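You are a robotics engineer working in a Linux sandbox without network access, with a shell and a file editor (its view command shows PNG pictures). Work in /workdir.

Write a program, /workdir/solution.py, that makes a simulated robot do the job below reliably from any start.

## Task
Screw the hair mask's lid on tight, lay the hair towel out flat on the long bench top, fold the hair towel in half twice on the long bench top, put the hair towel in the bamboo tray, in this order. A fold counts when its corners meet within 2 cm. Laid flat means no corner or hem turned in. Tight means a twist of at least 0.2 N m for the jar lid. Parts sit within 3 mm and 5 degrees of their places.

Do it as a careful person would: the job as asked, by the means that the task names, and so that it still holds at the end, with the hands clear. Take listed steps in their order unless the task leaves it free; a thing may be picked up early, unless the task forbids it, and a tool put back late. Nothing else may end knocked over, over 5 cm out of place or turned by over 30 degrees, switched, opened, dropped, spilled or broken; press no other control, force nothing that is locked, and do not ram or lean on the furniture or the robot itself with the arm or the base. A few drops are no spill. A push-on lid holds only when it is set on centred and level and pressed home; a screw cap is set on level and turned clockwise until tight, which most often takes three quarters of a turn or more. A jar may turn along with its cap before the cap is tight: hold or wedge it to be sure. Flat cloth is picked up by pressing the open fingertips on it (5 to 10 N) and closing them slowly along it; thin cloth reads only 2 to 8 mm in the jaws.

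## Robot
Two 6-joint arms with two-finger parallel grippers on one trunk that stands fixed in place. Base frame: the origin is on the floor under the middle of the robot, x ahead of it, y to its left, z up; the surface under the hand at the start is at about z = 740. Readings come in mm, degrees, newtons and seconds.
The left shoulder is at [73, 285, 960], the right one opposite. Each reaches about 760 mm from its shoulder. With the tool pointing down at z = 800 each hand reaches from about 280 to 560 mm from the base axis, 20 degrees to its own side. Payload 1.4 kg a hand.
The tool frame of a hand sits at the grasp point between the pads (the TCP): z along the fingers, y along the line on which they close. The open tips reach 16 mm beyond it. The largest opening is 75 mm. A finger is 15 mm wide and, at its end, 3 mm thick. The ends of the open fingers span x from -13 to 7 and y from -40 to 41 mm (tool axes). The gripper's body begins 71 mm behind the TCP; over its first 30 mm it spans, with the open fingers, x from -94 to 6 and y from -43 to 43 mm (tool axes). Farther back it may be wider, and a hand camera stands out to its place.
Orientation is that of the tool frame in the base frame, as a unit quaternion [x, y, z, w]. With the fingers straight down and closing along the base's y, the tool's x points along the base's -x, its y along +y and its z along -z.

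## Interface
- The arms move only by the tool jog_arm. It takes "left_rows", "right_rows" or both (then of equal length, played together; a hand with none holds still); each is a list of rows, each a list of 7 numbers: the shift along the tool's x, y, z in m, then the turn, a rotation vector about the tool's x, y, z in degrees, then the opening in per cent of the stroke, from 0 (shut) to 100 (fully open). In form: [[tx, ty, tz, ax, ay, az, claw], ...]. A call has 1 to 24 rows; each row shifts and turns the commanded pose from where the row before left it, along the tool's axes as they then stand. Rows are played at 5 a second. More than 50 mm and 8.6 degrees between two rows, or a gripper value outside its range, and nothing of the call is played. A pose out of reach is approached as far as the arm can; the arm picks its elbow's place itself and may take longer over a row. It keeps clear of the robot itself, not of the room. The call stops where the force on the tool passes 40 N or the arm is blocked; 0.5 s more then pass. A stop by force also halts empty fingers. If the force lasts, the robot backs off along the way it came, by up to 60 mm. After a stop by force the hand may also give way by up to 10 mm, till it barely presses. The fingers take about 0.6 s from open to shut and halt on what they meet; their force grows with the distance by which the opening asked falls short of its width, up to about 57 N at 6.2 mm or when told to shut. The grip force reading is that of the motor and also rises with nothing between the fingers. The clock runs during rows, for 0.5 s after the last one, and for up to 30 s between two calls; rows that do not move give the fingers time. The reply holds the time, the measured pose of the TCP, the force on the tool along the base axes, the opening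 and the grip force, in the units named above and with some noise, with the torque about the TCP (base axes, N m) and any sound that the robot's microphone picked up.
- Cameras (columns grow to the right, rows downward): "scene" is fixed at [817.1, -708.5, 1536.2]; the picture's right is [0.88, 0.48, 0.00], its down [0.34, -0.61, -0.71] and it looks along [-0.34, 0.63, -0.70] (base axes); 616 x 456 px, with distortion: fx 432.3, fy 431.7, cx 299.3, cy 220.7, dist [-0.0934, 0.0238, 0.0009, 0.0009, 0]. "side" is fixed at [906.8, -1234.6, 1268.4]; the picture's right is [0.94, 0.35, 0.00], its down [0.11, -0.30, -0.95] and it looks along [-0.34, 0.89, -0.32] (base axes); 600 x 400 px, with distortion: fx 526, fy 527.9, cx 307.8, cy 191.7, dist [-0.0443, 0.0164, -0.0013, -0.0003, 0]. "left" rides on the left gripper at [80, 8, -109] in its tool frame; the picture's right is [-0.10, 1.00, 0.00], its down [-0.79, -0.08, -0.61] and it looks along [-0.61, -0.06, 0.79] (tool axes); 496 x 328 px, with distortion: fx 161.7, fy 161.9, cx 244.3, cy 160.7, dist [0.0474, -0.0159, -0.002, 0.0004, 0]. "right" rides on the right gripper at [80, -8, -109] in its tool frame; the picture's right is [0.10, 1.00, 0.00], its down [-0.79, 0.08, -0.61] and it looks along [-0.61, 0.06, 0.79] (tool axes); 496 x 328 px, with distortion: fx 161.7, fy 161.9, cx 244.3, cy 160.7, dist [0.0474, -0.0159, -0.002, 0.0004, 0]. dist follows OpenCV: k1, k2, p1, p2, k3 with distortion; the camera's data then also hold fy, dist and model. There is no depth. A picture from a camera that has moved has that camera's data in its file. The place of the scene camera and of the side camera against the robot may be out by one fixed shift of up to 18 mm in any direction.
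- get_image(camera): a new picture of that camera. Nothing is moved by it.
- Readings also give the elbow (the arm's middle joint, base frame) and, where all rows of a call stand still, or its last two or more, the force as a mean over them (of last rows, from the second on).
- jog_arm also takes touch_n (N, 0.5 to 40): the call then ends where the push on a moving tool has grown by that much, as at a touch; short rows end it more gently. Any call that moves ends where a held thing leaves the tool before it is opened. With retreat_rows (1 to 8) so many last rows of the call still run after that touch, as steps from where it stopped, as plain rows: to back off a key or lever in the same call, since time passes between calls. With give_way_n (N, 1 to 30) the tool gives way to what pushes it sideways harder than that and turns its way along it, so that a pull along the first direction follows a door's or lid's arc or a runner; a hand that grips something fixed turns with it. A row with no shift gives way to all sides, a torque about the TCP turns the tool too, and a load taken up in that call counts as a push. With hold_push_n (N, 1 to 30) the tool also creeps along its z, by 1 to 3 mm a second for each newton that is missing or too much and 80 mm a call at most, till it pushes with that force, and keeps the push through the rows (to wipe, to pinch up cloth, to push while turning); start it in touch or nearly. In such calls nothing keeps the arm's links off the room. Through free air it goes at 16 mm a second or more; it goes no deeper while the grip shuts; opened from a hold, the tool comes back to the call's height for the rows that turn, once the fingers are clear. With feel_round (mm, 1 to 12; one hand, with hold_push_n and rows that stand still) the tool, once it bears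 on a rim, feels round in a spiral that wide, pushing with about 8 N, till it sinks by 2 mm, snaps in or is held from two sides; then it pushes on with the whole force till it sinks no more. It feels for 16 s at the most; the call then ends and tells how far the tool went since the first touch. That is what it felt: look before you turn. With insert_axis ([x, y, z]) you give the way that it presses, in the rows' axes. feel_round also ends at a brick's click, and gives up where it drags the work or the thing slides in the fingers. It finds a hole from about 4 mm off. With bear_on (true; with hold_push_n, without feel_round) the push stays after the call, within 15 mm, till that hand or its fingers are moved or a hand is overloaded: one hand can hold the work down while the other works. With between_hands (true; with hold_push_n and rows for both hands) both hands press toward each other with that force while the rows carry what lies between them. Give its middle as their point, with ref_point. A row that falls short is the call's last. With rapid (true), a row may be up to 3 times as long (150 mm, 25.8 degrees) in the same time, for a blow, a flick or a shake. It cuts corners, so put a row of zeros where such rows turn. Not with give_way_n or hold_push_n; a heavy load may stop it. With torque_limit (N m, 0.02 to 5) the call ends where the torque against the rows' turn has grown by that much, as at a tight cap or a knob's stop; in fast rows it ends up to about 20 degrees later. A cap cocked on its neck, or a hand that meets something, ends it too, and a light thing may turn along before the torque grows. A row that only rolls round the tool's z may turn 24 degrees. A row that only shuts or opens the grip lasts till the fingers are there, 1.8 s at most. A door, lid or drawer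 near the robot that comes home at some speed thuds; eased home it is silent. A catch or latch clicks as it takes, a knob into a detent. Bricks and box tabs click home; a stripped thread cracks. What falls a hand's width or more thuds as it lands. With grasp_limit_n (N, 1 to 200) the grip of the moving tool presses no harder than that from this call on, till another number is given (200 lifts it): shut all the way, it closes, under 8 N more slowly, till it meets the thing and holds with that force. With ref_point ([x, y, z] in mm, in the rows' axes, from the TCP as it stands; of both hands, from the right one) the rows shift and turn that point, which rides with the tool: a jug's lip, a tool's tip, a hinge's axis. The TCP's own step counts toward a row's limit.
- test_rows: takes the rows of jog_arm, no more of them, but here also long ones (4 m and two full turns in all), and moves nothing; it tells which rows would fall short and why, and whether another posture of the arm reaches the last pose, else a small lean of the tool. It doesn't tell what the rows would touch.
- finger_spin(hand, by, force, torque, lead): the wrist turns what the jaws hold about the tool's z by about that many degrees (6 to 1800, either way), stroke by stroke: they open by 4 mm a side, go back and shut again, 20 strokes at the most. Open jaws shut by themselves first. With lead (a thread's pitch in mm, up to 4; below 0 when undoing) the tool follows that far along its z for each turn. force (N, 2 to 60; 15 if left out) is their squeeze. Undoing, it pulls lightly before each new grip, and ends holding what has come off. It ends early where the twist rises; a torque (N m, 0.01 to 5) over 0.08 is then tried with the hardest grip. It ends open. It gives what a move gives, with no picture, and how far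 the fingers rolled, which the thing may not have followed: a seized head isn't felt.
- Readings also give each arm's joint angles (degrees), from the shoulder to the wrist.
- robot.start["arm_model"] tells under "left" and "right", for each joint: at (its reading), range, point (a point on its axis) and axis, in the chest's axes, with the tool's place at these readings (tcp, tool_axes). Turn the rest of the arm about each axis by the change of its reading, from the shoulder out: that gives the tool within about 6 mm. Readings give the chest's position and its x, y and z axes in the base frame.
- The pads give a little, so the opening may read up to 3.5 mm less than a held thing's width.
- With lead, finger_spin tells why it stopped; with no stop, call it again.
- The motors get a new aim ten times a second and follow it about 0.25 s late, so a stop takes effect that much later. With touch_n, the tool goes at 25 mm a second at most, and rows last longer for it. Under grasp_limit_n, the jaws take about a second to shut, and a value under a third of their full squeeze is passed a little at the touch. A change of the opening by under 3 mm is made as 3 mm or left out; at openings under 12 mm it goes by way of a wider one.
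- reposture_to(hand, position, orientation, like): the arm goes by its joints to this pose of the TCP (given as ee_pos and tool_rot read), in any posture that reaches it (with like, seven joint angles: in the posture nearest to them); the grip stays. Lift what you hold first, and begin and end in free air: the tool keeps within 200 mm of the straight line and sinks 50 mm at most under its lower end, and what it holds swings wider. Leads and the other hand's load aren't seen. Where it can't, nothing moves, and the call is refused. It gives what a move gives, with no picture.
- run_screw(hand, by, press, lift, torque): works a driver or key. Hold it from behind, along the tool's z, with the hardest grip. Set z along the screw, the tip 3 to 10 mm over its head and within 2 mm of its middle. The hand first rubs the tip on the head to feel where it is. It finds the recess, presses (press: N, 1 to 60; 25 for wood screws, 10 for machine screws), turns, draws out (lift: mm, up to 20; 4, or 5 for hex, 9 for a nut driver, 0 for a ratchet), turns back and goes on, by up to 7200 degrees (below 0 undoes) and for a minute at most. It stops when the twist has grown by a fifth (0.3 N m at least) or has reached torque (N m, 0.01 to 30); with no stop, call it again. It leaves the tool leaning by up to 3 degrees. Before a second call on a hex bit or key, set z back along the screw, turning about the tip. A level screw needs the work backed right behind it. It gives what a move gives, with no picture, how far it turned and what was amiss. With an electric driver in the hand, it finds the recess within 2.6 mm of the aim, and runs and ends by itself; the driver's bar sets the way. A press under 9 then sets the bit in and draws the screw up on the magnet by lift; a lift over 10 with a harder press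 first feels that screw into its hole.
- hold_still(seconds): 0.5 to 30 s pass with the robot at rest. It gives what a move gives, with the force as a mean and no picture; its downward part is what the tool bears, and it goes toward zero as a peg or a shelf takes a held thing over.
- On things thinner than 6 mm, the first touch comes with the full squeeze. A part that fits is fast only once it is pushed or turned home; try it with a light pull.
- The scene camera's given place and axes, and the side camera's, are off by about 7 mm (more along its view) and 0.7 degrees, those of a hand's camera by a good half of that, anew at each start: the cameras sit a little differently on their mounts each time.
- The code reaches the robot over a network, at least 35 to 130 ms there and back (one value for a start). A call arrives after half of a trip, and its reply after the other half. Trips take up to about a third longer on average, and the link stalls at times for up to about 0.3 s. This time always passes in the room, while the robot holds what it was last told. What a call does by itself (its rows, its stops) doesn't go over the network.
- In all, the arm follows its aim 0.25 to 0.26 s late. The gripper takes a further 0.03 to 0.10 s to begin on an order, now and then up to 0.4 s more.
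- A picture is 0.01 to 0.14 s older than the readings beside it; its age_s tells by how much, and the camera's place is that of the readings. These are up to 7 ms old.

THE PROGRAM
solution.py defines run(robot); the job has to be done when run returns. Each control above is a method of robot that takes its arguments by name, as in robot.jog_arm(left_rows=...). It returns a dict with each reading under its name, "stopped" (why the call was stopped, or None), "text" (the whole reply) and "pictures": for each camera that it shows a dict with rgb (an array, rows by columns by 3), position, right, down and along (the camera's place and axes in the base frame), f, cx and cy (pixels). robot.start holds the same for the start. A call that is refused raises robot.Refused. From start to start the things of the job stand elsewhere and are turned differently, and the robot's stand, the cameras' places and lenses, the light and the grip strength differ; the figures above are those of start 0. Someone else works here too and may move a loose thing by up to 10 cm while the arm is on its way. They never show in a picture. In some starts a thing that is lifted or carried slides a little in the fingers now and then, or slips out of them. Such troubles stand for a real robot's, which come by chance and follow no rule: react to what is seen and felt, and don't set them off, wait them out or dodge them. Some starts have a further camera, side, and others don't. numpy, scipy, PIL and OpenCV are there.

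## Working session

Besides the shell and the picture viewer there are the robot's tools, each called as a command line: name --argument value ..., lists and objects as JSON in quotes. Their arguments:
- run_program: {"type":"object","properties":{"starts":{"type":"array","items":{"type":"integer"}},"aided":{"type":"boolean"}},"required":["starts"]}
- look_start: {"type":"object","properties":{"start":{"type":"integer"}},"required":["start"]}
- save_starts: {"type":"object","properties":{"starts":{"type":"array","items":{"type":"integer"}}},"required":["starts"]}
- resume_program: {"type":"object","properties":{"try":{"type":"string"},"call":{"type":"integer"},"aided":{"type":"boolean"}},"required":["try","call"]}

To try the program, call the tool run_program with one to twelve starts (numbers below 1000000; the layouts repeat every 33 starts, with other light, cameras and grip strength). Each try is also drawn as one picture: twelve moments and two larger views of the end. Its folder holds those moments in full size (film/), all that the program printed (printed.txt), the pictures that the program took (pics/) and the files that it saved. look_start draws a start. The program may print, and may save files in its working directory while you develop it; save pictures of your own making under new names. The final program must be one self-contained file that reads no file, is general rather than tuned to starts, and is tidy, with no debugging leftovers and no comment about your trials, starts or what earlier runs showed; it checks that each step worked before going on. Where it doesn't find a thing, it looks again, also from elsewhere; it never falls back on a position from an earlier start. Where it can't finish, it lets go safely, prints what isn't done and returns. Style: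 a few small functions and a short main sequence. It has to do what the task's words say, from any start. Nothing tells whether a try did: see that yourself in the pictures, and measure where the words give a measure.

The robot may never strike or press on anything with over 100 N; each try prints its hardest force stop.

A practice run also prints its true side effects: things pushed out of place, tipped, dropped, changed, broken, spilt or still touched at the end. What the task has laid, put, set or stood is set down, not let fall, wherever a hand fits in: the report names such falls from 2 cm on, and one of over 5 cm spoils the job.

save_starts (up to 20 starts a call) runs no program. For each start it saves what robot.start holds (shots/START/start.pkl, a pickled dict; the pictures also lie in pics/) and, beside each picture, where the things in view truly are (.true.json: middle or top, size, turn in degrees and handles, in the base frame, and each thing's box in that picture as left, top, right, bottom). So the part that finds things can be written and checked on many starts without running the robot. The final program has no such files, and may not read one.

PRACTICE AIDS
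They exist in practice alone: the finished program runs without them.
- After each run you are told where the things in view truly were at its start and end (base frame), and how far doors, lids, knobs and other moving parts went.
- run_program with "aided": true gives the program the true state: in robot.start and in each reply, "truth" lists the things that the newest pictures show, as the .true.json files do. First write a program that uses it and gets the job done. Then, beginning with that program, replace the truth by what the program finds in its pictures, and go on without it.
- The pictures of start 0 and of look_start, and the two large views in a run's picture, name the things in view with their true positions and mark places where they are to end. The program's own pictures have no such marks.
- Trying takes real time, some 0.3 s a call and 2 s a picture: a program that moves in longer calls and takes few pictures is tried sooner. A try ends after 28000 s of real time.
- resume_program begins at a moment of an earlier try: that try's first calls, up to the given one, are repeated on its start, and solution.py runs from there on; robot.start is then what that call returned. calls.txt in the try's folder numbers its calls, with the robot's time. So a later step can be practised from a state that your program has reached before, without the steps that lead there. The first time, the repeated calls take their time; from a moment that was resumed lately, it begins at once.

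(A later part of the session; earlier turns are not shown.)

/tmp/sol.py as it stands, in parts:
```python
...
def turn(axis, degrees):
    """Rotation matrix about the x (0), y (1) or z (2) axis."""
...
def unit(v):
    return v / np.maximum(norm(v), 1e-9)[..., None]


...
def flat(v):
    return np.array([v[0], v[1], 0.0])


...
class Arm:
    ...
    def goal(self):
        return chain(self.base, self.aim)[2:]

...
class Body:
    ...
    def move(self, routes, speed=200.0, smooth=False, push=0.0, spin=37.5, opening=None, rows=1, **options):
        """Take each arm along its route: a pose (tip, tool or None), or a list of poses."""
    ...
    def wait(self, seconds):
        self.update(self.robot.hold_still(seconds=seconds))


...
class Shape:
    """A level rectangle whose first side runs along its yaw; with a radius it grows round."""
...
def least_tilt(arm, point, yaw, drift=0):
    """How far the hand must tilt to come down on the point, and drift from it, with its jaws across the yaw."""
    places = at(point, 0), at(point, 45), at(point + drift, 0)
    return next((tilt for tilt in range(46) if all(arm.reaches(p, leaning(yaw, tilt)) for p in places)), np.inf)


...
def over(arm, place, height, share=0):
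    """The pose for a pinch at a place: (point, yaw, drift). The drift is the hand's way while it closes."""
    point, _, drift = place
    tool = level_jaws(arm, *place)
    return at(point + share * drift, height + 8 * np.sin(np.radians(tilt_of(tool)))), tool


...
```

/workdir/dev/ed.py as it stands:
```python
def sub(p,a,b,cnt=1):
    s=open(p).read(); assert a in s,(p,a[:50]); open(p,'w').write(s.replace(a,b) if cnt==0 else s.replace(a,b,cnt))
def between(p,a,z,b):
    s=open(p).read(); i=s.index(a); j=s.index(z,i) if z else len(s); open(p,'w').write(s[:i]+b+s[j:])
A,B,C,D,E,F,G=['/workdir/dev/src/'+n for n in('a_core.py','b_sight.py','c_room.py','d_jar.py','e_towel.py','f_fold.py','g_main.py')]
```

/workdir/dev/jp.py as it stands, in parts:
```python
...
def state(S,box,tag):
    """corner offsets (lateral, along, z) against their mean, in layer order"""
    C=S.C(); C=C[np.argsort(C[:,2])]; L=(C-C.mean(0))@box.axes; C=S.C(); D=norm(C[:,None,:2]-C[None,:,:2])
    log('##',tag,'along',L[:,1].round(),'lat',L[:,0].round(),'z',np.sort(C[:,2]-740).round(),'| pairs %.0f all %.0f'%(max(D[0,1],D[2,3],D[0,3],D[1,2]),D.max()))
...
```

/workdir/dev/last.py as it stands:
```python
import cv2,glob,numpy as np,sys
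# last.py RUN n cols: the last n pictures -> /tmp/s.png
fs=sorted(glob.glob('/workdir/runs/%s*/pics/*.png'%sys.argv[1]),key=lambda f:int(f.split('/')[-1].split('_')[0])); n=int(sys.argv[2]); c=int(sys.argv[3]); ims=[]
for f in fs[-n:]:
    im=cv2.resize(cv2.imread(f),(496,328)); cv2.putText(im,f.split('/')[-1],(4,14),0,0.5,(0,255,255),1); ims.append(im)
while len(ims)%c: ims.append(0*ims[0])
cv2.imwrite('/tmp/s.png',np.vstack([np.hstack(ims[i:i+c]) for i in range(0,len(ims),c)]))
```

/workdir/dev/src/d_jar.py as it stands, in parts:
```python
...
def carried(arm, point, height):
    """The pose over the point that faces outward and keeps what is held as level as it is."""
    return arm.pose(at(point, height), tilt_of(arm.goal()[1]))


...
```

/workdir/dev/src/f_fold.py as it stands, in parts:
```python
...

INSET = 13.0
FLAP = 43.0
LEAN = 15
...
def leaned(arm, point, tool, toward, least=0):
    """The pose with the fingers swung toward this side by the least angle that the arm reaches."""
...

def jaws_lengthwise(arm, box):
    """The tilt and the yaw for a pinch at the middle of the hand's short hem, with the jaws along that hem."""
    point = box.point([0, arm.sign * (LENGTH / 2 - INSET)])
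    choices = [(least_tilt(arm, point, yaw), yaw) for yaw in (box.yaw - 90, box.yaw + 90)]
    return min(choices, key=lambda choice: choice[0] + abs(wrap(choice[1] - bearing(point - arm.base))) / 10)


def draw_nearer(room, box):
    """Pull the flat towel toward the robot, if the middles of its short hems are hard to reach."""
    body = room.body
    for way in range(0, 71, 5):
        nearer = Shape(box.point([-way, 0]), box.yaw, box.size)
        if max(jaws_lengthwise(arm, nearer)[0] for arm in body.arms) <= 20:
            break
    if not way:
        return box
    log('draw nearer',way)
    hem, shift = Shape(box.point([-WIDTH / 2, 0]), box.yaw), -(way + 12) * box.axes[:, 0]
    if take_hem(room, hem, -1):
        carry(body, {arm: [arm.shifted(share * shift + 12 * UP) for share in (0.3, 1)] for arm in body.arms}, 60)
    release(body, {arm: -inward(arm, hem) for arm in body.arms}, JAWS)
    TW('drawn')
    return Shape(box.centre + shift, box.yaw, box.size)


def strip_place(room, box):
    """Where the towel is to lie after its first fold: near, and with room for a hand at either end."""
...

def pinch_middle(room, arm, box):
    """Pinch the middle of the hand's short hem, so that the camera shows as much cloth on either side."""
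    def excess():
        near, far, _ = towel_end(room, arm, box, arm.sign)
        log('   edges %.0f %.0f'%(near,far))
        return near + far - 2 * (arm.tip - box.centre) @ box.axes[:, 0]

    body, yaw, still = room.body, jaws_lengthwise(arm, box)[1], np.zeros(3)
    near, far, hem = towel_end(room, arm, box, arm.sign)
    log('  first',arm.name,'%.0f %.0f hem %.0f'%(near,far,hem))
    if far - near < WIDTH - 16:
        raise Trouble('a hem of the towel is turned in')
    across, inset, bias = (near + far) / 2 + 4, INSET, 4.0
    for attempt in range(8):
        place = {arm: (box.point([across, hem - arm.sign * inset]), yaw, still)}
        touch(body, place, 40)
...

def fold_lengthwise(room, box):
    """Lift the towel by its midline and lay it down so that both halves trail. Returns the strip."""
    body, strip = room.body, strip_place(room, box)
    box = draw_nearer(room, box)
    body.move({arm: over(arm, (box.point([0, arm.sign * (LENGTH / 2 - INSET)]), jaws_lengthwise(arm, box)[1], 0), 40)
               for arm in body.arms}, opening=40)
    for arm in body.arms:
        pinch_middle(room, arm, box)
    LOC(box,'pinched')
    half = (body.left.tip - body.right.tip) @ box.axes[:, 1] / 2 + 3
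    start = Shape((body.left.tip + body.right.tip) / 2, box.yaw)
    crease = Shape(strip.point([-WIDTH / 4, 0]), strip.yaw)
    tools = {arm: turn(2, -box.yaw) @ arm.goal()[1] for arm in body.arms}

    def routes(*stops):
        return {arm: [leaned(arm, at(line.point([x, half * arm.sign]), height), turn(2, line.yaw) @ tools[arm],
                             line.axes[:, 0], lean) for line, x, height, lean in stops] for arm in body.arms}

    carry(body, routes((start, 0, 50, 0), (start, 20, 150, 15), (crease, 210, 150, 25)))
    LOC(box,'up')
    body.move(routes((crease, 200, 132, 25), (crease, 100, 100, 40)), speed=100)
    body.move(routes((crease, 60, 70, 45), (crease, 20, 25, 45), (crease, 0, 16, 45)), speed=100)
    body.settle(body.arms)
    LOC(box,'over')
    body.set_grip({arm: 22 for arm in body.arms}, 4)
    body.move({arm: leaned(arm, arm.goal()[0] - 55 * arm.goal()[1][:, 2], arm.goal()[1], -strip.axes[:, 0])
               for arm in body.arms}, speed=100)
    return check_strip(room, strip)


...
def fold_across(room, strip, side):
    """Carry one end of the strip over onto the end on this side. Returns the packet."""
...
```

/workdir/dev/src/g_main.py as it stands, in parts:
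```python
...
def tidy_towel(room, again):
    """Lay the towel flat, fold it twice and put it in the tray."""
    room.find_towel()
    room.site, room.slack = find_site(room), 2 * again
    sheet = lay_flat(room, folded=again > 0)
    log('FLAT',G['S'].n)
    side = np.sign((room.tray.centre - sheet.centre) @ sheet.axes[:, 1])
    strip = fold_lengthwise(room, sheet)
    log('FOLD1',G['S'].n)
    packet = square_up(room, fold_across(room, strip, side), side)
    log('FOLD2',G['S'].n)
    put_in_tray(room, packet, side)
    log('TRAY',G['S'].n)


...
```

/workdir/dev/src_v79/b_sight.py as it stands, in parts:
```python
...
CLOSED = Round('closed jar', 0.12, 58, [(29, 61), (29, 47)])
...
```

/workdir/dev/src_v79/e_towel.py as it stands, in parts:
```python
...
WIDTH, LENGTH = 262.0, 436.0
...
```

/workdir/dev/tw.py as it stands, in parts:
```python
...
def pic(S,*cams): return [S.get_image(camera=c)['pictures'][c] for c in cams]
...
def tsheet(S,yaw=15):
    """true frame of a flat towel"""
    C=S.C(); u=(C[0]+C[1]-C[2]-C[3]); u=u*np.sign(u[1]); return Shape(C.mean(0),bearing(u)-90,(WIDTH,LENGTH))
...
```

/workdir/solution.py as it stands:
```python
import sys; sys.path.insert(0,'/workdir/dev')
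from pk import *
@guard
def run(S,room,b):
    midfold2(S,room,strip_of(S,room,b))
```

```bash
cd /workdir; python - <<'EOF'
import re,glob,numpy as np
seen=set()
for f in sorted(glob.glob('runs/*/log.txt')):
    for l in open(f):
        if 'the first fold [' in l:
            C=np.array([list(map(int,m)) for m in re.findall(r'\((-?\d+),(-?\d+),(-?\d+)\)',l)][:4],float)
            if len(C)<4: continue
            L=C[C[:,1]>0]; R=C[C[:,1]<0]
            if len(L)!=2: continue
            L=L[np.argsort(L[:,2])]; R=R[np.argsort(R[:,2])]
            dl,dr=L[1]-L[0],R[1]-R[0]
            key=(f.split('/')[1].split('_')[1],tuple((dl[:2]/3).round()),tuple((dr[:2]/3).round()))
            if key in seen: continue
            seen.add(key)
            print(f.split('/')[1],'lat %4d %4d'%(dl[0],dr[0]),'along %4d %4d'%(dl[1],dr[1]),'pred %5.1f'%(-(dl[0]-dr[0])*0.3),'len %.0f'%(L[0,1]-R[0,1]),'z',L[:,2],R[:,2])
EOF
```

```text
045_start13 lat    5    4 along   -5   -1 pred  -0.3 len 437 z [5. 8.] [ 3. 11.]
045_start15 lat    6    8 along   -4   -2 pred   0.6 len 435 z [4. 9.] [ 3. 12.]
045_start15 lat    8    4 along    2    0 pred  -1.2 len 434 z [3. 9.] [3. 9.]
045_start16 lat    7   18 along    4    2 pred   3.3 len 431 z [3. 8.] [ 3. 10.]
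045_start16 lat    9    8 along    1    3 pred  -0.3 len 435 z [3. 7.] [ 3. 12.]
045_start23 lat    8    0 along    3    3 pred  -2.4 len 435 z [3. 8.] [ 6. 13.]
045_start24 lat    3    5 along   -2   -2 pred   0.6 len 436 z [4. 9.] [ 3. 11.]
045_start28 lat    5   11 along    0   -2 pred   1.8 len 433 z [3. 8.] [ 5. 11.]
045_start28 lat    7    4 along   -2    0 pred  -0.9 len 435 z [ 5. 11.] [ 3. 12.]
045_start5 lat    6   34 along    7   11 pred   8.4 len 437 z [3. 8.] [3. 7.]
045_start9 lat    5    6 along    5    8 pred   0.3 len 436 z [3. 8.] [4. 8.]
047_start13 lat  -16    6 along   -5    3 pred   6.6 len 437 z [3. 9.] [5. 9.]
049_start13 lat    9   12 along   -5    0 pred   0.9 len 436 z [3. 5.] [ 4. 10.]
051_start13 lat    7   -5 along   -4   -3 pred  -3.6 len 433 z [3. 6.] [ 5. 13.]
052_start13 lat    8   -4 along   -5   -3 pred  -3.6 len 434 z [3. 6.] [ 5. 13.]
053_start13 lat    8   -6 along   -1   -3 pred  -4.2 len 432 z [3. 8.] [ 6. 14.]
063_start40 lat    8   -3 along   -5   -2 pred  -3.3 len 435 z [3. 8.] [ 4. 14.]
063_start40 lat    4    2 along   -2    0 pred  -0.6 len 437 z [3. 7.] [3. 9.]
063_start41 lat    2  -21 along   -8    1 pred  -6.9 len 437 z [3. 8.] [ 3. 14.]
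063_start41 lat    1  -34 along   -6   -5 pred -10.5 len 434 z [3. 9.] [3. 9.]
063_start41 lat  -12  -29 along   -2    1 pred  -5.1 len 435 z [ 3. 12.] [ 4. 15.]
063_start42 lat    7   36 along  -15   18 pred   8.7 len 452 z [3. 3.] [3. 3.]
063_start42 lat    4  -26 along   -3    3 pred  -9.0 len 435 z [3. 8.] [ 7. 18.]
063_start42 lat   11    3 along  -13   -9 pred  -2.4 len 438 z [3. 7.] [3. 9.]
063_start42 lat   -2    4 along    2    0 pred   1.8 len 432 z [ 3. 11.] [ 3. 11.]
063_start44 lat    2    4 along   10   10 pred   0.6 len 435 z [3. 9.] [ 9. 15.]
063_start47 lat    3   11 along   -2   -2 pred   2.4 len 434 z [4. 9.] [ 6. 15.]
063_start47 lat    4    2 along   -4   -1 pred  -0.6 len 438 z [ 3. 14.] [ 5. 12.]
078_start48 lat    2    7 along    0    0 pred   1.5 len 433 z [3. 9.] [ 7. 13.]
078_start52 lat    2    8 along    1    1 pred   1.8 len 437 z [3. 8.] [ 3. 12.]
078_start54 lat    1    6 along   -2   -2 pred   1.5 len 435 z [3. 8.] [ 3. 13.]
089_start13 lat    6   -6 along   -5   -4 pred  -3.6 len 437 z [3. 6.] [ 5. 14.]
095_start13 lat    5    3 along   -7   -3 pred  -0.6 len 436 z [3. 9.] [ 3. 11.]
096_start13 lat   -3   -2 along   -3   -5 pred   0.3 len 406 z [3. 9.] [ 3. 11.]
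```

```bash
cd /workdir; for f in runs/063_start*/log.txt runs/078_start*/log.txt runs/09[0-4]*/log.txt; do echo == $f; grep -v sway $f | grep -A12 "the first fold \[" | grep "  down \[\|straddled\|  up \[\| over \[\|second fold \[" | cut -c1-140 | head -7; done 2>/dev/null | head -90
```

```text
== runs/063_start40/log.txt
    down [271] (51,222,3) (59,217,8) (63,-214,15) (65,-213,4) top 18.0 tips [  13. -204.    3.   60.]
    straddled [276] (58,215,3) (65,210,8) (64,-195,15) (47,-212,10) top 42.0 tips [  13. -185.    6.    5.]
    up [278] (58,215,3) (65,210,8) (64,54,143) (45,21,136) top 162.0 tips [ 12.  51. 131.   4.]
    up [280] (58,215,3) (65,210,8) (64,117,105) (43,84,103) top 123.0 tips [ 11. 115.  93.   4.]
    over [285] (59,219,3) (66,214,8) (66,184,37) (34,156,45) top 52.0 tips [ 13. 182.  23.   4.]
    down [519] (55,221,3) (58,218,7) (65,-216,9) (62,-216,3) top 30.0 tips [  14. -205.    2.   60.]
    straddled [524] (59,215,3) (62,213,7) (58,-208,25) (53,-210,10) top 36.0 tips [  14. -185.    4.    9.]
== runs/063_start41/log.txt
    down [303] (67,-218,3) (46,-217,14) (67,211,8) (64,218,3) top 33.0 tips [  13. -204.    2.   60.]
    straddled [308] (61,-206,7) (44,-198,14) (67,204,8) (66,210,3) top 39.0 tips [  14. -183.    7.    8.]
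    up [310] (65,33,138) (44,40,143) (76,217,8) (73,224,3) top 162.0 tips [ 12.  51. 134.   7.]
    up [312] (75,107,101) (54,116,104) (76,217,8) (73,224,3) top 122.0 tips [ 21. 126.  95.   7.]
    over [315] (77,175,31) (57,183,32) (75,221,9) (73,228,3) top 59.0 tips [ 23. 194.  22.   7.]
    down [877] (54,215,12) (66,217,3) (67,-218,4) (38,-215,17) top 22.0 tips [  13. -206.    1.   60.]
    straddled [882] (61,205,11) (70,210,3) (50,-202,17) (33,-193,27) top 35.0 tips [  12. -185.    4.    5.]
== runs/063_start42/log.txt
    down [488] (22,-235,2) (59,-221,3) (47,215,3) (53,199,3) top 28.0 tips [  18. -208.    7.   60.]
    straddled [494] (18,-190,7) (36,-208,16) (52,206,3) (57,190,3) top 39.0 tips [  18. -187.    9.    7.]
    up [496] (11,49,125) (30,34,138) (52,206,3) (57,190,3) top 154.0 tips [ 11.  48. 130.   6.]
    up [498] (21,110,85) (39,97,99) (52,206,3) (57,190,3) top 114.0 tips [ 23. 110.  92.   6.]
    down [732] (61,206,8) (57,209,3) (85,-226,7) (60,-223,19) top 29.0 tips [  46. -210.    7.   60.]
    straddled [737] (66,198,8) (63,201,3) (78,-209,15) (61,-195,24) top 40.0 tips [  50. -187.   13.    8.]
    up [739] (67,217,8) (63,220,3) (77,31,144) (60,46,150) top 162.0 tips [ 48.  46. 140.   8.]
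== runs/063_start44/log.txt
    down [316] (66,221,9) (65,212,3) (57,-224,9) (61,-214,15) top 19.0 tips [  17. -212.    2.   60.]
    straddled [321] (71,212,9) (70,203,3) (44,-214,4) (58,-203,38) top 38.0 tips [  17. -191.    5.    7.]
    up [323] (74,232,9) (74,222,3) (48,24,141) (62,48,169) top 169.0 tips [ 18.  44. 137.   6.]
    up [325] (74,232,9) (74,222,3) (54,114,101) (69,141,126) top 126.0 tips [ 23. 136.  96.   6.]
    over [330] (77,233,9) (77,224,3) (56,182,30) (70,211,54) top 54.0 tips [ 26. 206.  23.   6.]
== runs/063_start45/log.txt
== runs/063_start47/log.txt
    down [298] (61,223,4) (65,220,9) (64,-213,15) (53,-212,7) top 33.0 tips [  17. -203.    2.   60.]
    straddled [303] (66,212,4) (70,209,9) (58,-201,32) (49,-203,4) top 33.0 tips [  19. -183.    4.    9.]
    up [306] (77,228,4) (79,226,9) (57,57,163) (50,35,135) top 163.0 tips [ 19.  51. 133.   7.]
    up [308] (77,228,4) (79,226,9) (71,138,121) (63,114,96) top 121.0 tips [ 31. 130.  94.   7.]
    over [313] (78,232,4) (80,230,9) (70,206,55) (63,179,34) top 56.0 tips [ 33. 196.  26.   7.]
    down [502] (62,224,3) (66,220,14) (62,-215,12) (60,-213,5) top 20.0 tips [  21. -205.    3.   60.]
    straddled [507] (65,213,3) (68,210,14) (52,-208,15) (44,-210,4) top 37.0 tips [  20. -187.    5.    7.]
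== runs/078_start48/log.txt
    down [316] (71,218,9) (69,219,3) (49,-214,7) (56,-214,13) top 18.0 tips [  17. -206.    5.   60.]
    straddled [322] (73,206,10) (71,208,3) (36,-192,18) (28,-194,43) top 43.0 tips [  18. -184.    7.    8.]
    up [325] (85,209,10) (81,210,3) (35,35,144) (27,43,169) top 169.0 tips [ 15.  33. 132.   7.]
    up [327] (85,209,10) (81,210,3) (61,104,103) (55,113,127) top 127.0 tips [ 44. 100.  93.   7.]
== runs/078_start50/log.txt
== runs/078_start52/log.txt
    down [345] (57,-216,3) (65,-215,13) (56,221,8) (53,220,3) top 23.0 tips [  20. -207.   -1.   59.]
    straddled [350] (55,-194,7) (57,-204,16) (59,214,8) (57,213,3) top 35.0 tips [  19. -186.    4.    8.]
    up [353] (55,18,138) (56,12,152) (71,208,8) (68,207,3) top 163.0 tips [ 20.  30. 137.   7.]
    up [355] (65,88,103) (67,84,117) (71,208,8) (68,207,3) top 127.0 tips [ 27. 103. 100.   7.]
    over [360] (61,159,20) (62,155,33) (69,210,9) (66,208,3) top 47.0 tips [ 22. 173.  16.   7.]
== runs/078_start54/log.txt
    down [297] (70,217,3) (72,214,8) (63,-220,12) (56,-218,3) top 17.0 tips [  15. -206.    4.   60.]
    straddled [302] (72,204,3) (74,201,8) (57,-199,17) (46,-203,6) top 33.0 tips [  15. -185.    7.    5.]
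    up [305] (68,211,3) (70,207,8) (58,26,143) (41,14,127) top 157.0 tips [ 15.  33. 131.   5.]
    up [307] (68,211,3) (70,207,8) (68,97,107) (51,83,91) top 120.0 tips [ 24. 103.  94.   5.]
    over [310] (69,213,3) (71,210,9) (67,164,34) (52,152,25) top 53.0 tips [ 23. 169.  22.   5.]
== runs/090_start48/log.txt
== runs/091_start13/log.txt
    down [16] (66,222,3) (73,218,6) (58,-214,14) (64,-211,5) top 23.0 tips [  18. -205.    5.   60.]
    straddled [21] (69,204,3) (75,197,6) (54,-212,27) (64,-205,16) top 32.0 tips [  22. -193.    6.    5.]
    up [24] (68,219,3) (74,211,6) (59,52,149) (64,33,140) top 159.0 tips [ 21.  39. 129.   5.]
    up [26] (68,219,3) (74,211,6) (68,133,103) (76,113,98) top 112.0 tips [ 31. 112.  87.   5.]
    over [31] (73,231,3) (80,224,6) (68,204,51) (70,182,57) top 59.0 tips [ 37. 182.  29.   5.]
== runs/092_start47/log.txt
== runs/093_start48/log.txt
== runs/094_start13/log.txt
    down [16] (66,222,3) (73,218,6) (59,-214,12) (64,-211,3) top 23.0 tips [  49. -205.    7.   60.]
    straddled [21] (73,204,3) (81,194,6) (56,-208,33) (60,-197,7) top 33.0 tips [  52. -192.    8.    7.]
    up [25] (73,204,3) (81,194,6) (57,62,145) (61,45,130) top 145.0 tips [ 51.  46. 128.   6.]
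    up [27] (73,204,3) (81,194,6) (71,119,104) (77,102,89) top 104.0 tips [ 67. 102.  87.   6.]
    over [32] (79,214,3) (86,205,6) (71,185,38) (80,170,25) top 61.0 tips [ 71. 171.  22.   6.]
```

```bash
cd /workdir; grep -v sway runs/063_start44/log.txt | sed -n '/^FLAT 285/,+32p' | cut -c1-190; echo; grep -v sway runs/063_start42/log.txt | sed -n '/^FLAT 1021/,+24p' | cut -c1-190
```

```text
FLAT 285
  touch left -124 137 hem 216 miss 0.3
  touch right -129 133 hem -215 miss -0.7
pinch [('left', 3.6, 0), ('right', 4.5, 1)]
    pinched [297] (127,218,3) (-106,216,3) (-111,-220,3) (120,-220,8) top 15.0 tips [ 10. 201.   2.   4.] [   6. -204.    1.    4.]
    up [298] (144,193,30) (137,182,23) (62,-244,36) (72,-234,35) top 161.0 tips [147. 177. 148.   2.] [  72. -224.  153.    4.]
    over [303] (63,211,9) (61,201,3) (-26,-226,9) (-20,-217,15) top 22.0 tips [-63. 214.  16.   2.] [-135. -191.   15.    4.]
  strip end left -70 60 hem 224 width 130
  strip end right -78 56 hem -217 width 134
    the first fold [308] (61,224,9) (59,214,3) (49,-221,9) (53,-211,15) top 18.0 tips [ 16. 178. 149.  22.] [  10. -190.  151.   22.]
    PAIRS 01 10 23 10 | 03 436 12 435 | all 445 open 0.51
FOLD1 308
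  end right -68 70 hem -222
    touch [315] (66,221,9) (65,212,3) (57,-224,9) (61,-214,15) top 18.0 tips [  18. -211.    4.   60.]
    down [316] (66,221,9) (65,212,3) (57,-224,9) (61,-214,15) top 19.0 tips [  17. -212.    2.   60.]
    straddled [321] (71,212,9) (70,203,3) (44,-214,4) (58,-203,38) top 38.0 tips [  17. -191.    5.    7.]
  plan right tilt 6 drag 80 inside 53
  dest -56 76 hem 238
    up [323] (74,232,9) (74,222,3) (48,24,141) (62,48,169) top 169.0 tips [ 18.  44. 137.   6.]
  dest -58 76 hem 239
    up [325] (74,232,9) (74,222,3) (54,114,101) (69,141,126) top 126.0 tips [ 23. 136.  96.   6.]
    over [330] (77,233,9) (77,224,3) (56,182,30) (70,211,54) top 54.0 tips [ 26. 206.  23.   6.]
CHECK after the second fold [145.8 235.1] dent 10 at [ 4.8 -0.6] 1.2
    after the second fold [334] (67,103,8) (66,94,3) (57,103,20) (58,108,13) top 36.0 tips [-19. -11. 199.  50.]
    PAIRS 01 9 23 5 | 03 10 12 13 | all 16 open 0.27
  end left -76 64 hem 106
    touch [343] (64,102,8) (63,93,3) (54,102,20) (55,108,13) top 36.0 tips [13. 82.  9. 75.]
    down [344] (64,102,9) (63,92,3) (54,101,22) (55,108,13) top 36.0 tips [13. 83.  5. 75.]
   STOP 347 stopped in row 4 (left hand): the held thing left the tool; the commanded pose i
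   STOP 348 stopped in row 1 (left hand): the held thing left the tool; the commanded pose i
    straddled [350] (65,65,15) (67,59,8) (51,84,57) (57,68,21) top 59.0 tips [16. 53. 12. 11.]
    up [351] (58,27,229) (61,21,222) (46,46,271) (52,30,236) top 274.0 tips [  9.  16. 228.  11.]
  bench way [-25.  60.] [35, 30, 30, 30, 30, 30, 30, 30]

FLAT 1021
  touch left -128 135 hem 205 miss 1.6
  touch right -146 134 hem -223 miss -1.3
pinch [('left', 3.9, 1), ('right', 3.7, 22)]
    pinched [1033] (106,-224,3) (-119,-214,3) (-107,224,4) (95,212,3) top 23.0 tips [  6. 207.   8.   4.] [  -0. -212.    8.    4.]
    up [1034] (68,-219,37) (53,-208,28) (86,223,43) (122,212,30) top 153.0 tips [129. 206. 148.   4.] [  86. -210.  145.    4.]
    over [1040] (-12,-217,9) (-15,-207,3) (17,230,3) (26,218,7) top 20.0 tips [-82. 228.  15.   4.] [-119. -192.   12.    4.]
  strip end left -77 59 hem 223 width 136
  strip end right -75 58 hem -223 width 133
    the first fold [1045] (44,-223,9) (41,-214,3) (34,224,3) (45,211,7) top 24.0 tips [  4. 188. 151.  22.] [  -2. -187.  148.   22.]
    PAIRS 01 10 23 17 | 03 434 12 437 | all 447 open 0.51
FOLD1 1045
  end right -68 64 hem -220
    touch [1054] (54,-223,9) (49,-214,3) (40,224,3) (51,212,7) top 24.0 tips [   9. -206.    7.   60.]
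    down [1055] (54,-223,9) (49,-214,3) (40,224,3) (51,212,7) top 24.0 tips [   8. -206.    6.   60.]
    straddled [1060] (44,-215,18) (26,-217,6) (44,212,3) (54,199,7) top 31.0 tips [  11. -189.    8.    6.]
  plan right tilt 7 drag 0 inside 54
  dest -66 68 hem 214
    up [1062] (47,35,144) (16,19,138) (44,212,3) (54,199,7) top 158.0 tips [  8.  48. 136.   4.]
  dest -64 72 hem 215
    up [1064] (46,101,104) (17,84,99) (44,212,3) (54,199,7) top 122.0 tips [  8. 113.  97.   4.]
    over [1069] (52,169,25) (17,154,37) (45,216,3) (56,205,8) top 60.0 tips [ 17. 180.  25.   4.]
CHECK after the second fold [159.3 252.2] dent 26 at [36.6 11.2] -0.1
    after the second fold [1073] (51,111,15) (32,71,45) (43,107,3) (53,94,8) top 47.0 tips [-23.  -5. 195.  50.]
    PAIRS 01 45 23 16 | 03 17 12 37 | all 45 open 0.26
```

```bash
cd /workdir; for s in 48 52 54; do grep -v sway runs/078_start$s/log.txt | sed -n '/^FLAT/,/^FOLD1/p' | grep "pinched\|  up \[\|over\|first fold" | cut -c1-190; echo; done; cat runs/051_start13/solution.py; grep -v sway runs/051_start13/log.txt | head -20 | cut -c1-150; head -5 runs/051_start13/calls.txt; wc -l runs/051_start13/calls.txt
```

```text
    pinched [298] (131,210,3) (-100,224,9) (-117,-211,3) (109,-222,3) top 18.0 tips [ 10. 202.   0.   4.] [   3. -198.    4.    6.]
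    up [299] (165,164,27) (142,172,20) (35,-245,28) (43,-248,28) top 157.0 tips [135. 157. 140.   4.] [  32. -231.  145.    5.]
    over [305] (59,193,9) (57,194,3) (-68,-221,7) (-62,-223,13) top 28.0 tips [-68. 215.  13.   4.] [-170. -180.   17.    5.]
    the first fold [310] (60,216,9) (58,216,3) (44,-217,7) (51,-217,13) top 18.0 tips [ 11. 179. 143.  22.] [  18. -192.  151.   22.]

    pinched [329] (-114,-218,3) (121,-217,7) (112,222,3) (-120,219,8) top 17.0 tips [ -2. 199.   6.   4.] [  -0. -203.   -3.    5.]
    up [330] (60,-240,29) (67,-241,30) (147,188,29) (130,190,25) top 158.0 tips [122. 173. 149.   4.] [  52. -224.  152.    4.]
    over [333] (-40,-222,3) (-33,-221,12) (36,211,8) (33,210,3) top 22.0 tips [-84. 212.  16.   4.] [-154. -189.   16.    3.]
    the first fold [338] (54,-215,3) (62,-214,12) (53,223,8) (51,222,3) top 23.0 tips [ 12. 179. 150.  22.] [  17. -193.  156.   22.]

    pinched [279] (-91,220,3) (138,210,3) (117,-226,7) (-111,-215,4) top 18.0 tips [ 16. 206.  -6.   3.] [   4. -198.    3.    4.]
    up [280] (98,199,15) (126,193,21) (115,-235,33) (55,-231,23) top 152.0 tips [101. 195. 130.   3.] [  68. -213.  140.    4.]
    over [286] (16,215,3) (18,212,8) (-25,-220,13) (-31,-218,3) top 25.0 tips [-104.  220.   12.    3.] [-138. -198.   15.    4.]
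    the first fold [291] (53,220,3) (54,218,8) (49,-217,13) (43,-215,3) top 17.0 tips [ 14. 178. 134.  22.] [  10. -187.  149.   22.]

import sys; sys.path.insert(0,'/workdir/dev')
from tw import *
V={51:dict(GRIP_DEPTH=32.,FLAP=33.),52:dict(GRIP_DEPTH=32.,FLAP=22.),53:dict(GRIP_DEPTH=45.,FLAP=22.),54:dict(GRIP_DEPTH=32.,FLAP=22.,PICK_LEAN=25,LAY_LEAN=30)}
@guard
def run(S,room,b):
    G['b']=b; room.places={JAR:np.array([250,-560,740.])}; room.slack=30
    v=V[runno()]; log(v); dv.__dict__.update(v)
    if S.truth['hair towel']['lies_open']>0.8:
        box=fold_lengthwise(room,tsheet(S)); log('FOLD1',S.n)
    else:
        box=strip_box(S); box=Shape(box.centre,box.yaw,(131,436)); box=check_strip(room,box)
    p=fold_across(room,box,1)
{'GRIP_DEPTH': 32.0, 'FLAP': 33.0}
draw nearer 5
hem end left [374.3  25.7] corner 0 off [-3.3 31.3] z 3
hem end right [ 481.  -338.9] corner 3 off [  0.  -26.1] z 3
pinch [('left', 3.5, 1), ('right', 3.6, 0)]
drawn [20 t149 r33] towel (355,52,3) (611,113,3) (709,-311,3) (455,-359,3) 0.99 top 10.0
  touch left -143 123 hem 215 miss -3.9
  touch right -136 128 hem -213 miss -0.2
  touch left -144 122 hem 214 miss 1.2
pinch [('left', 5.2, 1), ('right', 6.6, 0)]
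    pinched [39] (-115,224,3) (116,215,3) (104,-221,3) (-117,-213,3) top 17.0 tips [ -6. 204.  -1.   5.] [   1. -197.    3.    7.]
    up [40] (110,212,23) (117,205,23) (114,-225,42) (91,-219,31) top 158.0 tips [103. 203. 141.   3.] [ 101. -202.  149.    4.]
    over [46] (17,215,3) (24,211,6) (-5,-224,12) (1,-221,3) top 27.0 tips [-104.  203.   16.    3.] [-107. -202.   12.    4.]
  strip end left -78 56 hem 211 width 134
  strip end right -84 46 hem -221 width 130
    the first fold [51] (55,215,3) (62,211,6) (39,-221,13) (44,-218,5) top 23.0 tips [  7. 183. 146.  22.] [   1. -188.  157.   22.]
    PAIRS 01 9 23 6 | 03 433 12 432 | all 436 open 0.51
FOLD1 51
  end right -64 78 hem -216
    touch [60] (64,222,3) (71,218,6) (58,-214,13) (63,-211,4) top 23.0 tips [  45. -206.   13.   60.]
1 3.1 s jog_arm
2 5.3 s jog_arm
3 5.4 s get_image
4 7.0 s jog_arm
5 8.2 s jog_arm
163 runs/051_start13/calls.txt
```

```bash
cd /workdir/dev; cp -r src src_v97; cat ed.py; cat > _e.py <<'EOF'
from ed import *
sub(F,'''INSET = 13.0
''','''INSET = 19.0
ASKEW = 20.0
''')
sub(F,'''def jaws_lengthwise(arm, box):
    """The tilt and the yaw for a pinch at the middle of the hand's short hem, with the jaws along that hem."""
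    point = box.point([0, arm.sign * (LENGTH / 2 - INSET)])
    choices = [(least_tilt(arm, point, yaw), yaw) for yaw in (box.yaw - 90, box.yaw + 90)]
''','''def jaws_lengthwise(arm, box, askew):
    """The tilt and the yaw for a pinch at the middle of the hand's short hem, with the jaws askew to that hem."""
    point = box.point([0, arm.sign * (LENGTH / 2 - INSET)])
    choices = [(least_tilt(arm, point, yaw), yaw) for yaw in (box.yaw + askew - 90, box.yaw + askew + 90)]
''')
sub(F,'def draw_nearer(room, box):','def draw_nearer(room, box, askew):')
sub(F,'jaws_lengthwise(arm, nearer)[0]','jaws_lengthwise(arm, nearer, askew)[0]')
sub(F,'def pinch_middle(room, arm, box):','def pinch_middle(room, arm, box, askew):')
sub(F,'room.body, jaws_lengthwise(arm, box)[1], np.zeros(3)','room.body, jaws_lengthwise(arm, box, askew)[1], np.zeros(3)')
between(F,'def fold_lengthwise(room, box):',"    LOC(box,'pinched')",'''def fold_lengthwise(room, box, side):
    """Lift the towel by its midline and lay it down so that both halves trail. Returns the strip.

    The second fold makes the upper layer stick out at the end that is carried. Pinching askew shifts
    that layer toward the end on this side, which stays, so that both ends share the excess.
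    """
    body, strip, askew = room.body, strip_place(room, box), -side * ASKEW
    box = draw_nearer(room, box, askew)
    body.move({arm: over(arm, (box.point([0, arm.sign * (LENGTH / 2 - INSET)]), jaws_lengthwise(arm, box, askew)[1], 0),
                         40) for arm in body.arms}, opening=40)
    for arm in body.arms:
        pinch_middle(room, arm, box, askew)
''')
sub(F,"turn(2, -box.yaw) @ arm.goal()[1] for arm","turn(2, -box.yaw - askew) @ arm.goal()[1] for arm")
sub(G,'fold_lengthwise(room, sheet)','fold_lengthwise(room, sheet, side)')
EOF
python _e.py; sed -n '/^def fold_lengthwise/,/^def tipped(/p' src/f_fold.py | head -24
cd ..; cat > solution.py <<'EOF'
import sys; sys.path.insert(0,'/workdir/dev')
from pk import *
@guard
def run(S,room,b):
    G['b']=b; room.places={CLOSED:np.array([250,-560,740.])}; room.slack=30; pic(S,'left')
    strip=fold_lengthwise(room,tsheet(S),1); log('FOLD1',S.n)
    box=fold_across(room,strip,1); state(S,box,'fold2')
EOF
sed -n '78,86p' runs/051_start13/calls.txt
```

```text
def sub(p,a,b,cnt=1):
    s=open(p).read(); assert a in s,(p,a[:50]); open(p,'w').write(s.replace(a,b) if cnt==0 else s.replace(a,b,cnt))
def between(p,a,z,b):
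    s=open(p).read(); i=s.index(a); j=s.index(z,i) if z else len(s); open(p,'w').write(s[:i]+b+s[j:])
A,B,C,D,E,F,G=['/workdir/dev/src/'+n for n in('a_core.py','b_sight.py','c_room.py','d_jar.py','e_towel.py','f_fold.py','g_main.py')]
def fold_lengthwise(room, box, side):
    """Lift the towel by its midline and lay it down so that both halves trail. Returns the strip.

    The second fold makes the upper layer stick out at the end that is carried. Pinching askew shifts
    that layer toward the end on this side, which stays, so that both ends share the excess.
    """
    body, strip, askew = room.body, strip_place(room, box), -side * ASKEW
    box = draw_nearer(room, box, askew)
    body.move({arm: over(arm, (box.point([0, arm.sign * (LENGTH / 2 - INSET)]), jaws_lengthwise(arm, box, askew)[1], 0),
                         40) for arm in body.arms}, opening=40)
    for arm in body.arms:
        pinch_middle(room, arm, box, askew)
    LOC(box,'pinched')
    half = (body.left.tip - body.right.tip) @ box.axes[:, 1] / 2 + 3
    start = Shape((body.left.tip + body.right.tip) / 2, box.yaw)
    crease = Shape(strip.point([-WIDTH / 4, 0]), strip.yaw)
    tools = {arm: turn(2, -box.yaw - askew) @ arm.goal()[1] for arm in body.arms}

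    def routes(*stops):
        return {arm: [leaned(arm, at(line.point([x, half * arm.sign]), height), turn(2, line.yaw) @ tools[arm],
                             line.axes[:, 0], lean) for line, x, height, lean in stops] for arm in body.arms}

    carry(body, routes((start, 0, 50, 0), (start, 20, 150, 15), (crease, 210, 150, 25)))
    LOC(box,'up')
78 128.1 s get_image
79 128.2 s get_image
80 129.6 s jog_arm
81 129.7 s get_image
82 129.8 s get_image
83 130.9 s hold_still
84 130.9 s get_image
85 131.1 s get_image
86 131.2 s get_image
```

resume_program --try "runs/051_start13" --call 82 --aided true

```text
start 13: the program ran to its end; ended at 249 s after 83 calls; force stops 1, the hardest at 40 N; side effects: none; picture: runs/098_start13/film.png
truly, at the start (base frame, mm): hair mask jar middle [363.0, -487.0, 768.0], turned 156.0 degrees; jar lid middle [368.0, -353.0, 753.0], turned -7.0 degrees; hair towel middle [632.0, -355.0, 760.0], its own corners [[559.0, -262.0, 743.0], [686.0, -261.0, 743.0], [757.0, -326.0, 752.0], [597.0, -461.0, 750.0]], 28% lying open; long bench top top [635.0, 135.0, 740.0], turned -90.0 degrees; towel basket top [472.0, 290.0, 745.0], turned -104.0 degrees; jar board middle [343.0, -277.0, 744.0], turned -111.0 degrees; bamboo tray middle [472.0, 290.0, 755.0], turned -104.0 degrees
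truly, at the end (base frame, mm): hair mask jar middle [363.0, -487.0, 768.0], turned 156.0 degrees; jar lid middle [368.0, -354.0, 753.0], turned -7.0 degrees; hair towel middle [479.0, -62.0, 752.0], its own corners [[512.0, 53.0, 743.0], [515.0, 56.0, 748.0], [516.0, 52.0, 756.0], [525.0, 34.0, 763.0]], 26% lying open; long bench top top [635.0, 135.0, 740.0], turned -90.0 degrees; towel basket top [472.0, 290.0, 745.0], turned -104.0 degrees; bamboo tray middle [472.0, 290.0, 755.0], turned -104.0 degrees; jar board middle [343.0, -277.0, 744.0], turned -111.0 degrees
```

```bash
cd /workdir; grep -v sway runs/098_start13/log.txt | cut -c1-200 | tail -42
```

```text
hem end left [374.3  25.7] corner 0 off [-3.3 31.3] z 3
hem end right [ 481.  -338.9] corner 3 off [  0.  -26.1] z 3
pinch [('left', 5.3, 1), ('right', 5.2, 1)]
drawn [21 t152 r54] towel (344,48,3) (600,112,3) (702,-312,3) (448,-364,3) 0.99 top 8.0
  first left -142 127 hem 216
   edges -145 122
  touch left miss -2.6
   edges -143 122
  touch left miss 0.9
pinch [('left', 5.0, 1)]
   edges -128 105
  after left skew -10
    tried [36] (-114,225,3) (113,221,3) (132,-212,3) (-131,-208,4) top 14.0 tips [ -7. 197.  -0.   5.] [   1. -198.   47.   41.]
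  first right -134 135 hem -210
   edges -134 132
  touch right miss -0.1
pinch [('right', 4.8, 1)]
   edges -116 117
  after right skew 2
    tried [45] (-114,223,3) (113,221,3) (112,-213,3) (-113,-211,4) top 15.0 tips [ -7. 197.  -0.   5.] [  -0. -188.    5.    5.]
    pinched [45] (-114,223,3) (113,221,3) (112,-213,3) (-113,-211,4) top 15.0 tips [ -7. 197.  -0.   5.] [  -0. -188.    5.    5.]
    up [46] (129,204,28) (134,208,30) (149,-221,43) (116,-226,30) top 160.0 tips [117. 191. 146.   5.] [ 113. -196.  153.    5.]
    over [52] (32,211,3) (36,214,8) (15,-219,13) (16,-224,6) top 23.0 tips [-94. 196.  15.   5.] [ -98. -194.   13.    5.]
  strip end left -76 59 hem 210 width 135
  strip end right -82 51 hem -221 width 133
    the first fold [57] (60,211,3) (64,214,8) (43,-219,13) (44,-224,6) top 16.0 tips [  7. 180. 147.  22.] [   0. -187.  156.   23.]
    PAIRS 01 5 23 6 | 03 435 12 433 | all 439 open 0.51
FOLD1 57
  end right -67 69 hem -216
    touch [64] (67,218,3) (71,221,8) (57,-212,13) (58,-218,6) top 16.0 tips [  17. -204.   10.   60.]
    down [65] (67,218,3) (71,221,8) (55,-212,13) (57,-217,6) top 17.0 tips [  15. -205.    6.   60.]
    straddled [70] (69,210,3) (73,213,8) (55,-189,33) (53,-199,22) top 34.0 tips [  15. -184.    8.    6.]
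  plan right tilt 16 drag 20 inside 54
  dest -60 76 hem 215
    up [72] (68,207,3) (72,209,8) (59,43,160) (52,14,148) top 166.0 tips [ 17.  35. 138.   4.]
  dest -60 78 hem 214
    up [74] (68,207,3) (72,209,8) (68,114,119) (62,87,111) top 127.0 tips [ 25. 106.  99.   4.]
    over [79] (68,207,3) (72,209,8) (71,182,45) (62,158,47) top 65.0 tips [ 28. 171.  26.   4.]
CHECK after the second fold [149.5 230.5] dent 12 at [-0.6 -0.2] -1.3
    after the second fold [83] (55,103,3) (59,105,8) (59,101,16) (64,81,23) top 36.0 tips
    PAIRS 01 4 23 20 | 03 23 12 4 | all 24 open 0.26
## fold2 along [  5.   8.   3. -16.] lat [-4. -0. -0.  5.] z [ 3.  8. 16. 23.] | pairs 23 all 24
```

```bash
cd /workdir; grep -n "STOP" runs/098_start13/log.txt | cut -c1-200; cat >> dev/pk.py <<'EOF'
def flat_of(S,room,b):
    G['b']=b; room.places={CLOSED:np.array([250,-560,740.])}; room.slack=30; pic(S,'left'); return tsheet(S)
def SHEAR(tag):
    S=G['S']; b=G['b']; C=S.C(); u=unit(flat(b.left.tip-b.right.tip)); v=np.array([u[1],-u[0],0])
    f=lambda d:'along %5.1f across %5.1f up %5.1f'%(d@u,d@v,d[2])
    log('  shear',tag,'|',f(C[1]-C[0]),'|',f(C[2]-C[3]),'gaps',b.left.gap,b.right.gap)
EOF
cat > solution.py <<'EOF'
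import sys; sys.path.insert(0,'/workdir/dev')
from pk import *
@guard
def run(S,room,b):
    box=flat_of(S,room,b); askew=-40; dv.INSET=24
    strip=strip_place(room,box); box=draw_nearer(room,box,askew)
    b.move({a:over(a,(box.point([0,a.sign*(LENGTH/2-24)]),jaws_lengthwise(a,box,askew)[1],0),40) for a in b.arms},opening=40)
    LOC(box,'before')
    for a in b.arms: pinch_middle(room,a,box,askew)
    LOC(box,'pinched'); pic(S,'left','right')
    half=(b.left.tip-b.right.tip)@box.axes[:,1]/2+3; start=Shape((b.left.tip+b.right.tip)/2,box.yaw)
    tools={a:a.goal()[1] for a in b.arms}
    def go(x,h,tw,lean=0):
        b.move({a:leaned(a,at(start.point([x,half*a.sign]),h),turn(2,tw)@tools[a],start.axes[:,0],lean) for a in b.arms},speed=120); b.wait(0.5); SHEAR('h%d twist %d'%(h,tw))
    go(0,60,0); go(0,155,0); pic(S,'left','right')
    for tw in (20,40,60,40,0):
        go(0,155,tw)
        if tw==60: pic(S,'left','right')
EOF
```

```text
(no output)
```

resume_program --try "runs/051_start13" --call 82 --aided true

```text
start 13: the program ran to its end; ended at 231 s after 79 calls; force stops 0; side effects: none; picture: runs/099_start13/film.png
truly, at the start (base frame, mm): hair mask jar middle [363.0, -487.0, 768.0], turned 156.0 degrees; jar lid middle [368.0, -353.0, 753.0], turned -7.0 degrees; hair towel middle [632.0, -355.0, 760.0], its own corners [[559.0, -262.0, 743.0], [686.0, -261.0, 743.0], [757.0, -326.0, 752.0], [597.0, -461.0, 750.0]], 28% lying open; long bench top top [635.0, 135.0, 740.0], turned -90.0 degrees; towel basket top [472.0, 290.0, 745.0], turned -104.0 degrees; jar board middle [343.0, -277.0, 744.0], turned -111.0 degrees; bamboo tray middle [472.0, 290.0, 755.0], turned -104.0 degrees
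truly, at the end (base frame, mm): hair mask jar middle [363.0, -487.0, 768.0], turned 156.0 degrees; jar lid middle [368.0, -354.0, 753.0], turned -7.0 degrees; hair towel middle [556.0, -123.0, 743.0], its own corners [[403.0, 69.0, 743.0], [655.0, 106.0, 743.0], [728.0, -298.0, 747.0], [473.0, -360.0, 743.0]], 96% lying open; long bench top top [635.0, 135.0, 740.0], turned -90.0 degrees; towel basket top [472.0, 290.0, 745.0], turned -104.0 degrees; bamboo tray middle [472.0, 290.0, 755.0], turned -104.0 degrees; jar board middle [343.0, -277.0, 744.0], turned -111.0 degrees
```

```bash
cd /workdir; grep -v "sway\|edges" runs/099_start13/log.txt | cut -c1-200 | tail -32; python dev/last.py 099 6 2
```

```text
    before [6] (-131,219,3) (131,214,3) (126,-216,8) (-126,-217,3) top 11.0 tips [  1. 193.  42.  41.] [   0. -195.   48.   41.]
  first left -134 124 hem 214
  touch left miss -1.6
pinch [('left', 0.0, 0)]
  touch left miss 5.6
  touch left miss 1.1
pinch [('left', 0.0, 0)]
  touch left miss 5.4
  touch left miss 1.6
   STOP 44 stopped in row 7 (left hand): the held thing left the tool; the commanded pose i
pinch [('left', 0.0, 0)]
  touch left miss 10.2
  touch left miss -1.9
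pinch [('left', 0.0, 1)]
  touch left miss 9.0
ERROR File "solution.py", line 9, in run for a in b.arms: pinch_middle(room,a,box,askew) File "/workdir/dev/src/f_fold.py", line 107, in pinch_middle dv.Trouble: the towel could not be pinched at its 
```

View /tmp/s.png

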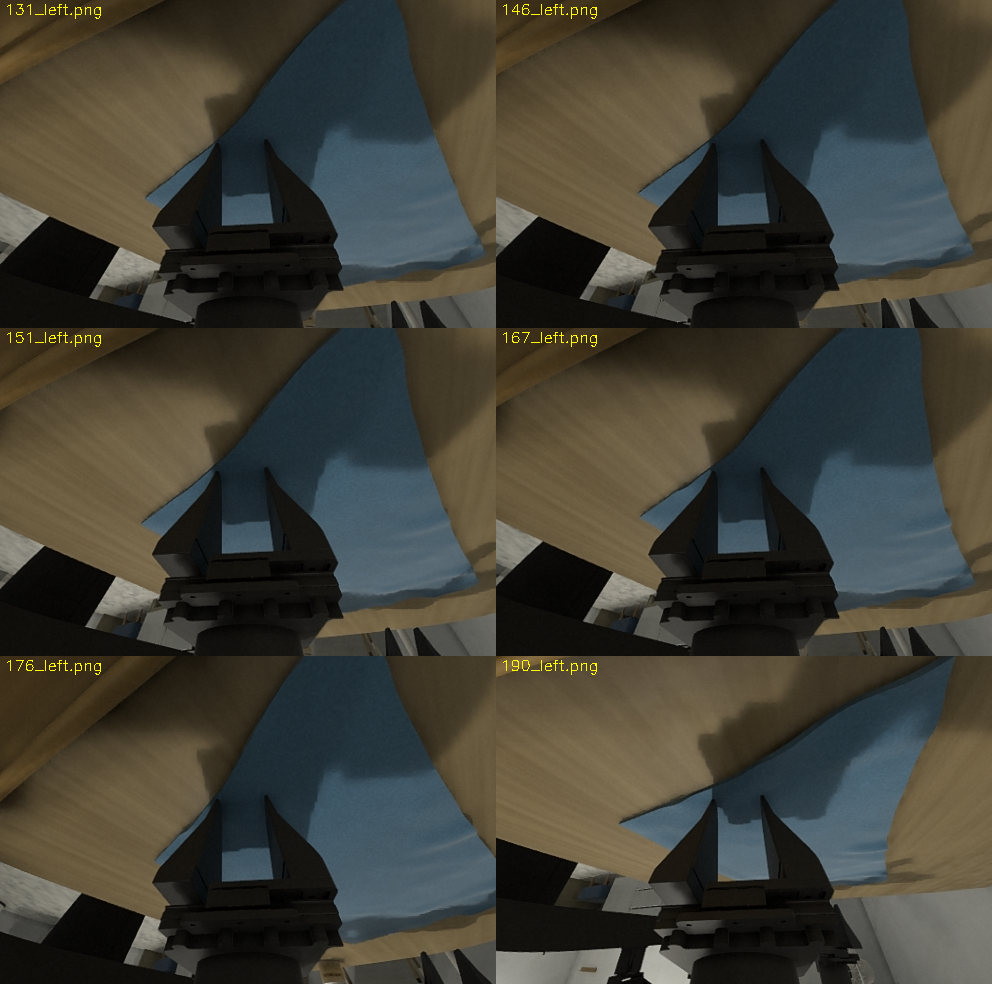

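```bash
cd /workdir; cat > solution.py <<'EOF'
import sys; sys.path.insert(0,'/workdir/dev')
from pk import *
@guard
def run(S,room,b):
    box=flat_of(S,room,b); askew=0; dv.INSET=13
    b.move({a:over(a,(box.point([0,a.sign*(LENGTH/2-13)]),jaws_lengthwise(a,box,askew)[1],0),40) for a in b.arms},opening=40)
    LOC(box,'before')
    for a in b.arms: pinch_middle(room,a,box,askew)
    LOC(box,'pinched'); log('PINCHED',S.n,[a.q.round() for a in b.arms])
    half=(b.left.tip-b.right.tip)@box.axes[:,1]/2+3; start=Shape((b.left.tip+b.right.tip)/2,box.yaw)
    tools={a:a.goal()[1] for a in b.arms}
    def go(x,h,tw,lean=0):
        try: b.move({a:leaned(a,at(start.point([x,half*a.sign]),h),turn(2,tw)@tools[a],start.axes[:,0],lean) for a in b.arms},speed=120); b.wait(0.5); SHEAR('h%d twist %d'%(h,tw))
        except Trouble as e: log(tw,e)
    go(0,60,0); go(-30,155,0); pic(S,'left','right')
    for tw in (20,40,0,-20,-40,0):
        go(-30,155,tw)
        if abs(tw)==40: pic(S,'left','right')
EOF
```

```text
(no output)
```

resume_program --try "runs/051_start13" --call 82 --aided true

```text
start 13: the program ran to its end; ended at 187 s after 48 calls; force stops 0; side effects: hair towel is still touched; picture: runs/100_start13/film.png
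truly, at the start (base frame, mm): hair mask jar middle [363.0, -487.0, 768.0], turned 156.0 degrees; jar lid middle [368.0, -353.0, 753.0], turned -7.0 degrees; hair towel middle [632.0, -355.0, 760.0], its own corners [[559.0, -262.0, 743.0], [686.0, -261.0, 743.0], [757.0, -326.0, 752.0], [597.0, -461.0, 750.0]], 28% lying open; long bench top top [635.0, 135.0, 740.0], turned -90.0 degrees; towel basket top [472.0, 290.0, 745.0], turned -104.0 degrees; jar board middle [343.0, -277.0, 744.0], turned -111.0 degrees; bamboo tray middle [472.0, 290.0, 755.0], turned -104.0 degrees
truly, at the end (base frame, mm): hair mask jar middle [363.0, -487.0, 768.0], turned 156.0 degrees; jar lid middle [368.0, -354.0, 753.0], turned -7.0 degrees; hair towel middle [524.0, -134.0, 826.0], its own corners [[475.0, 79.0, 773.0], [481.0, 78.0, 775.0], [592.0, -337.0, 779.0], [576.0, -345.0, 778.0]], 16% lying open; long bench top top [635.0, 135.0, 740.0], turned -90.0 degrees; towel basket top [472.0, 290.0, 745.0], turned -104.0 degrees; bamboo tray middle [472.0, 290.0, 755.0], turned -104.0 degrees; jar board middle [343.0, -277.0, 744.0], turned -111.0 degrees
```

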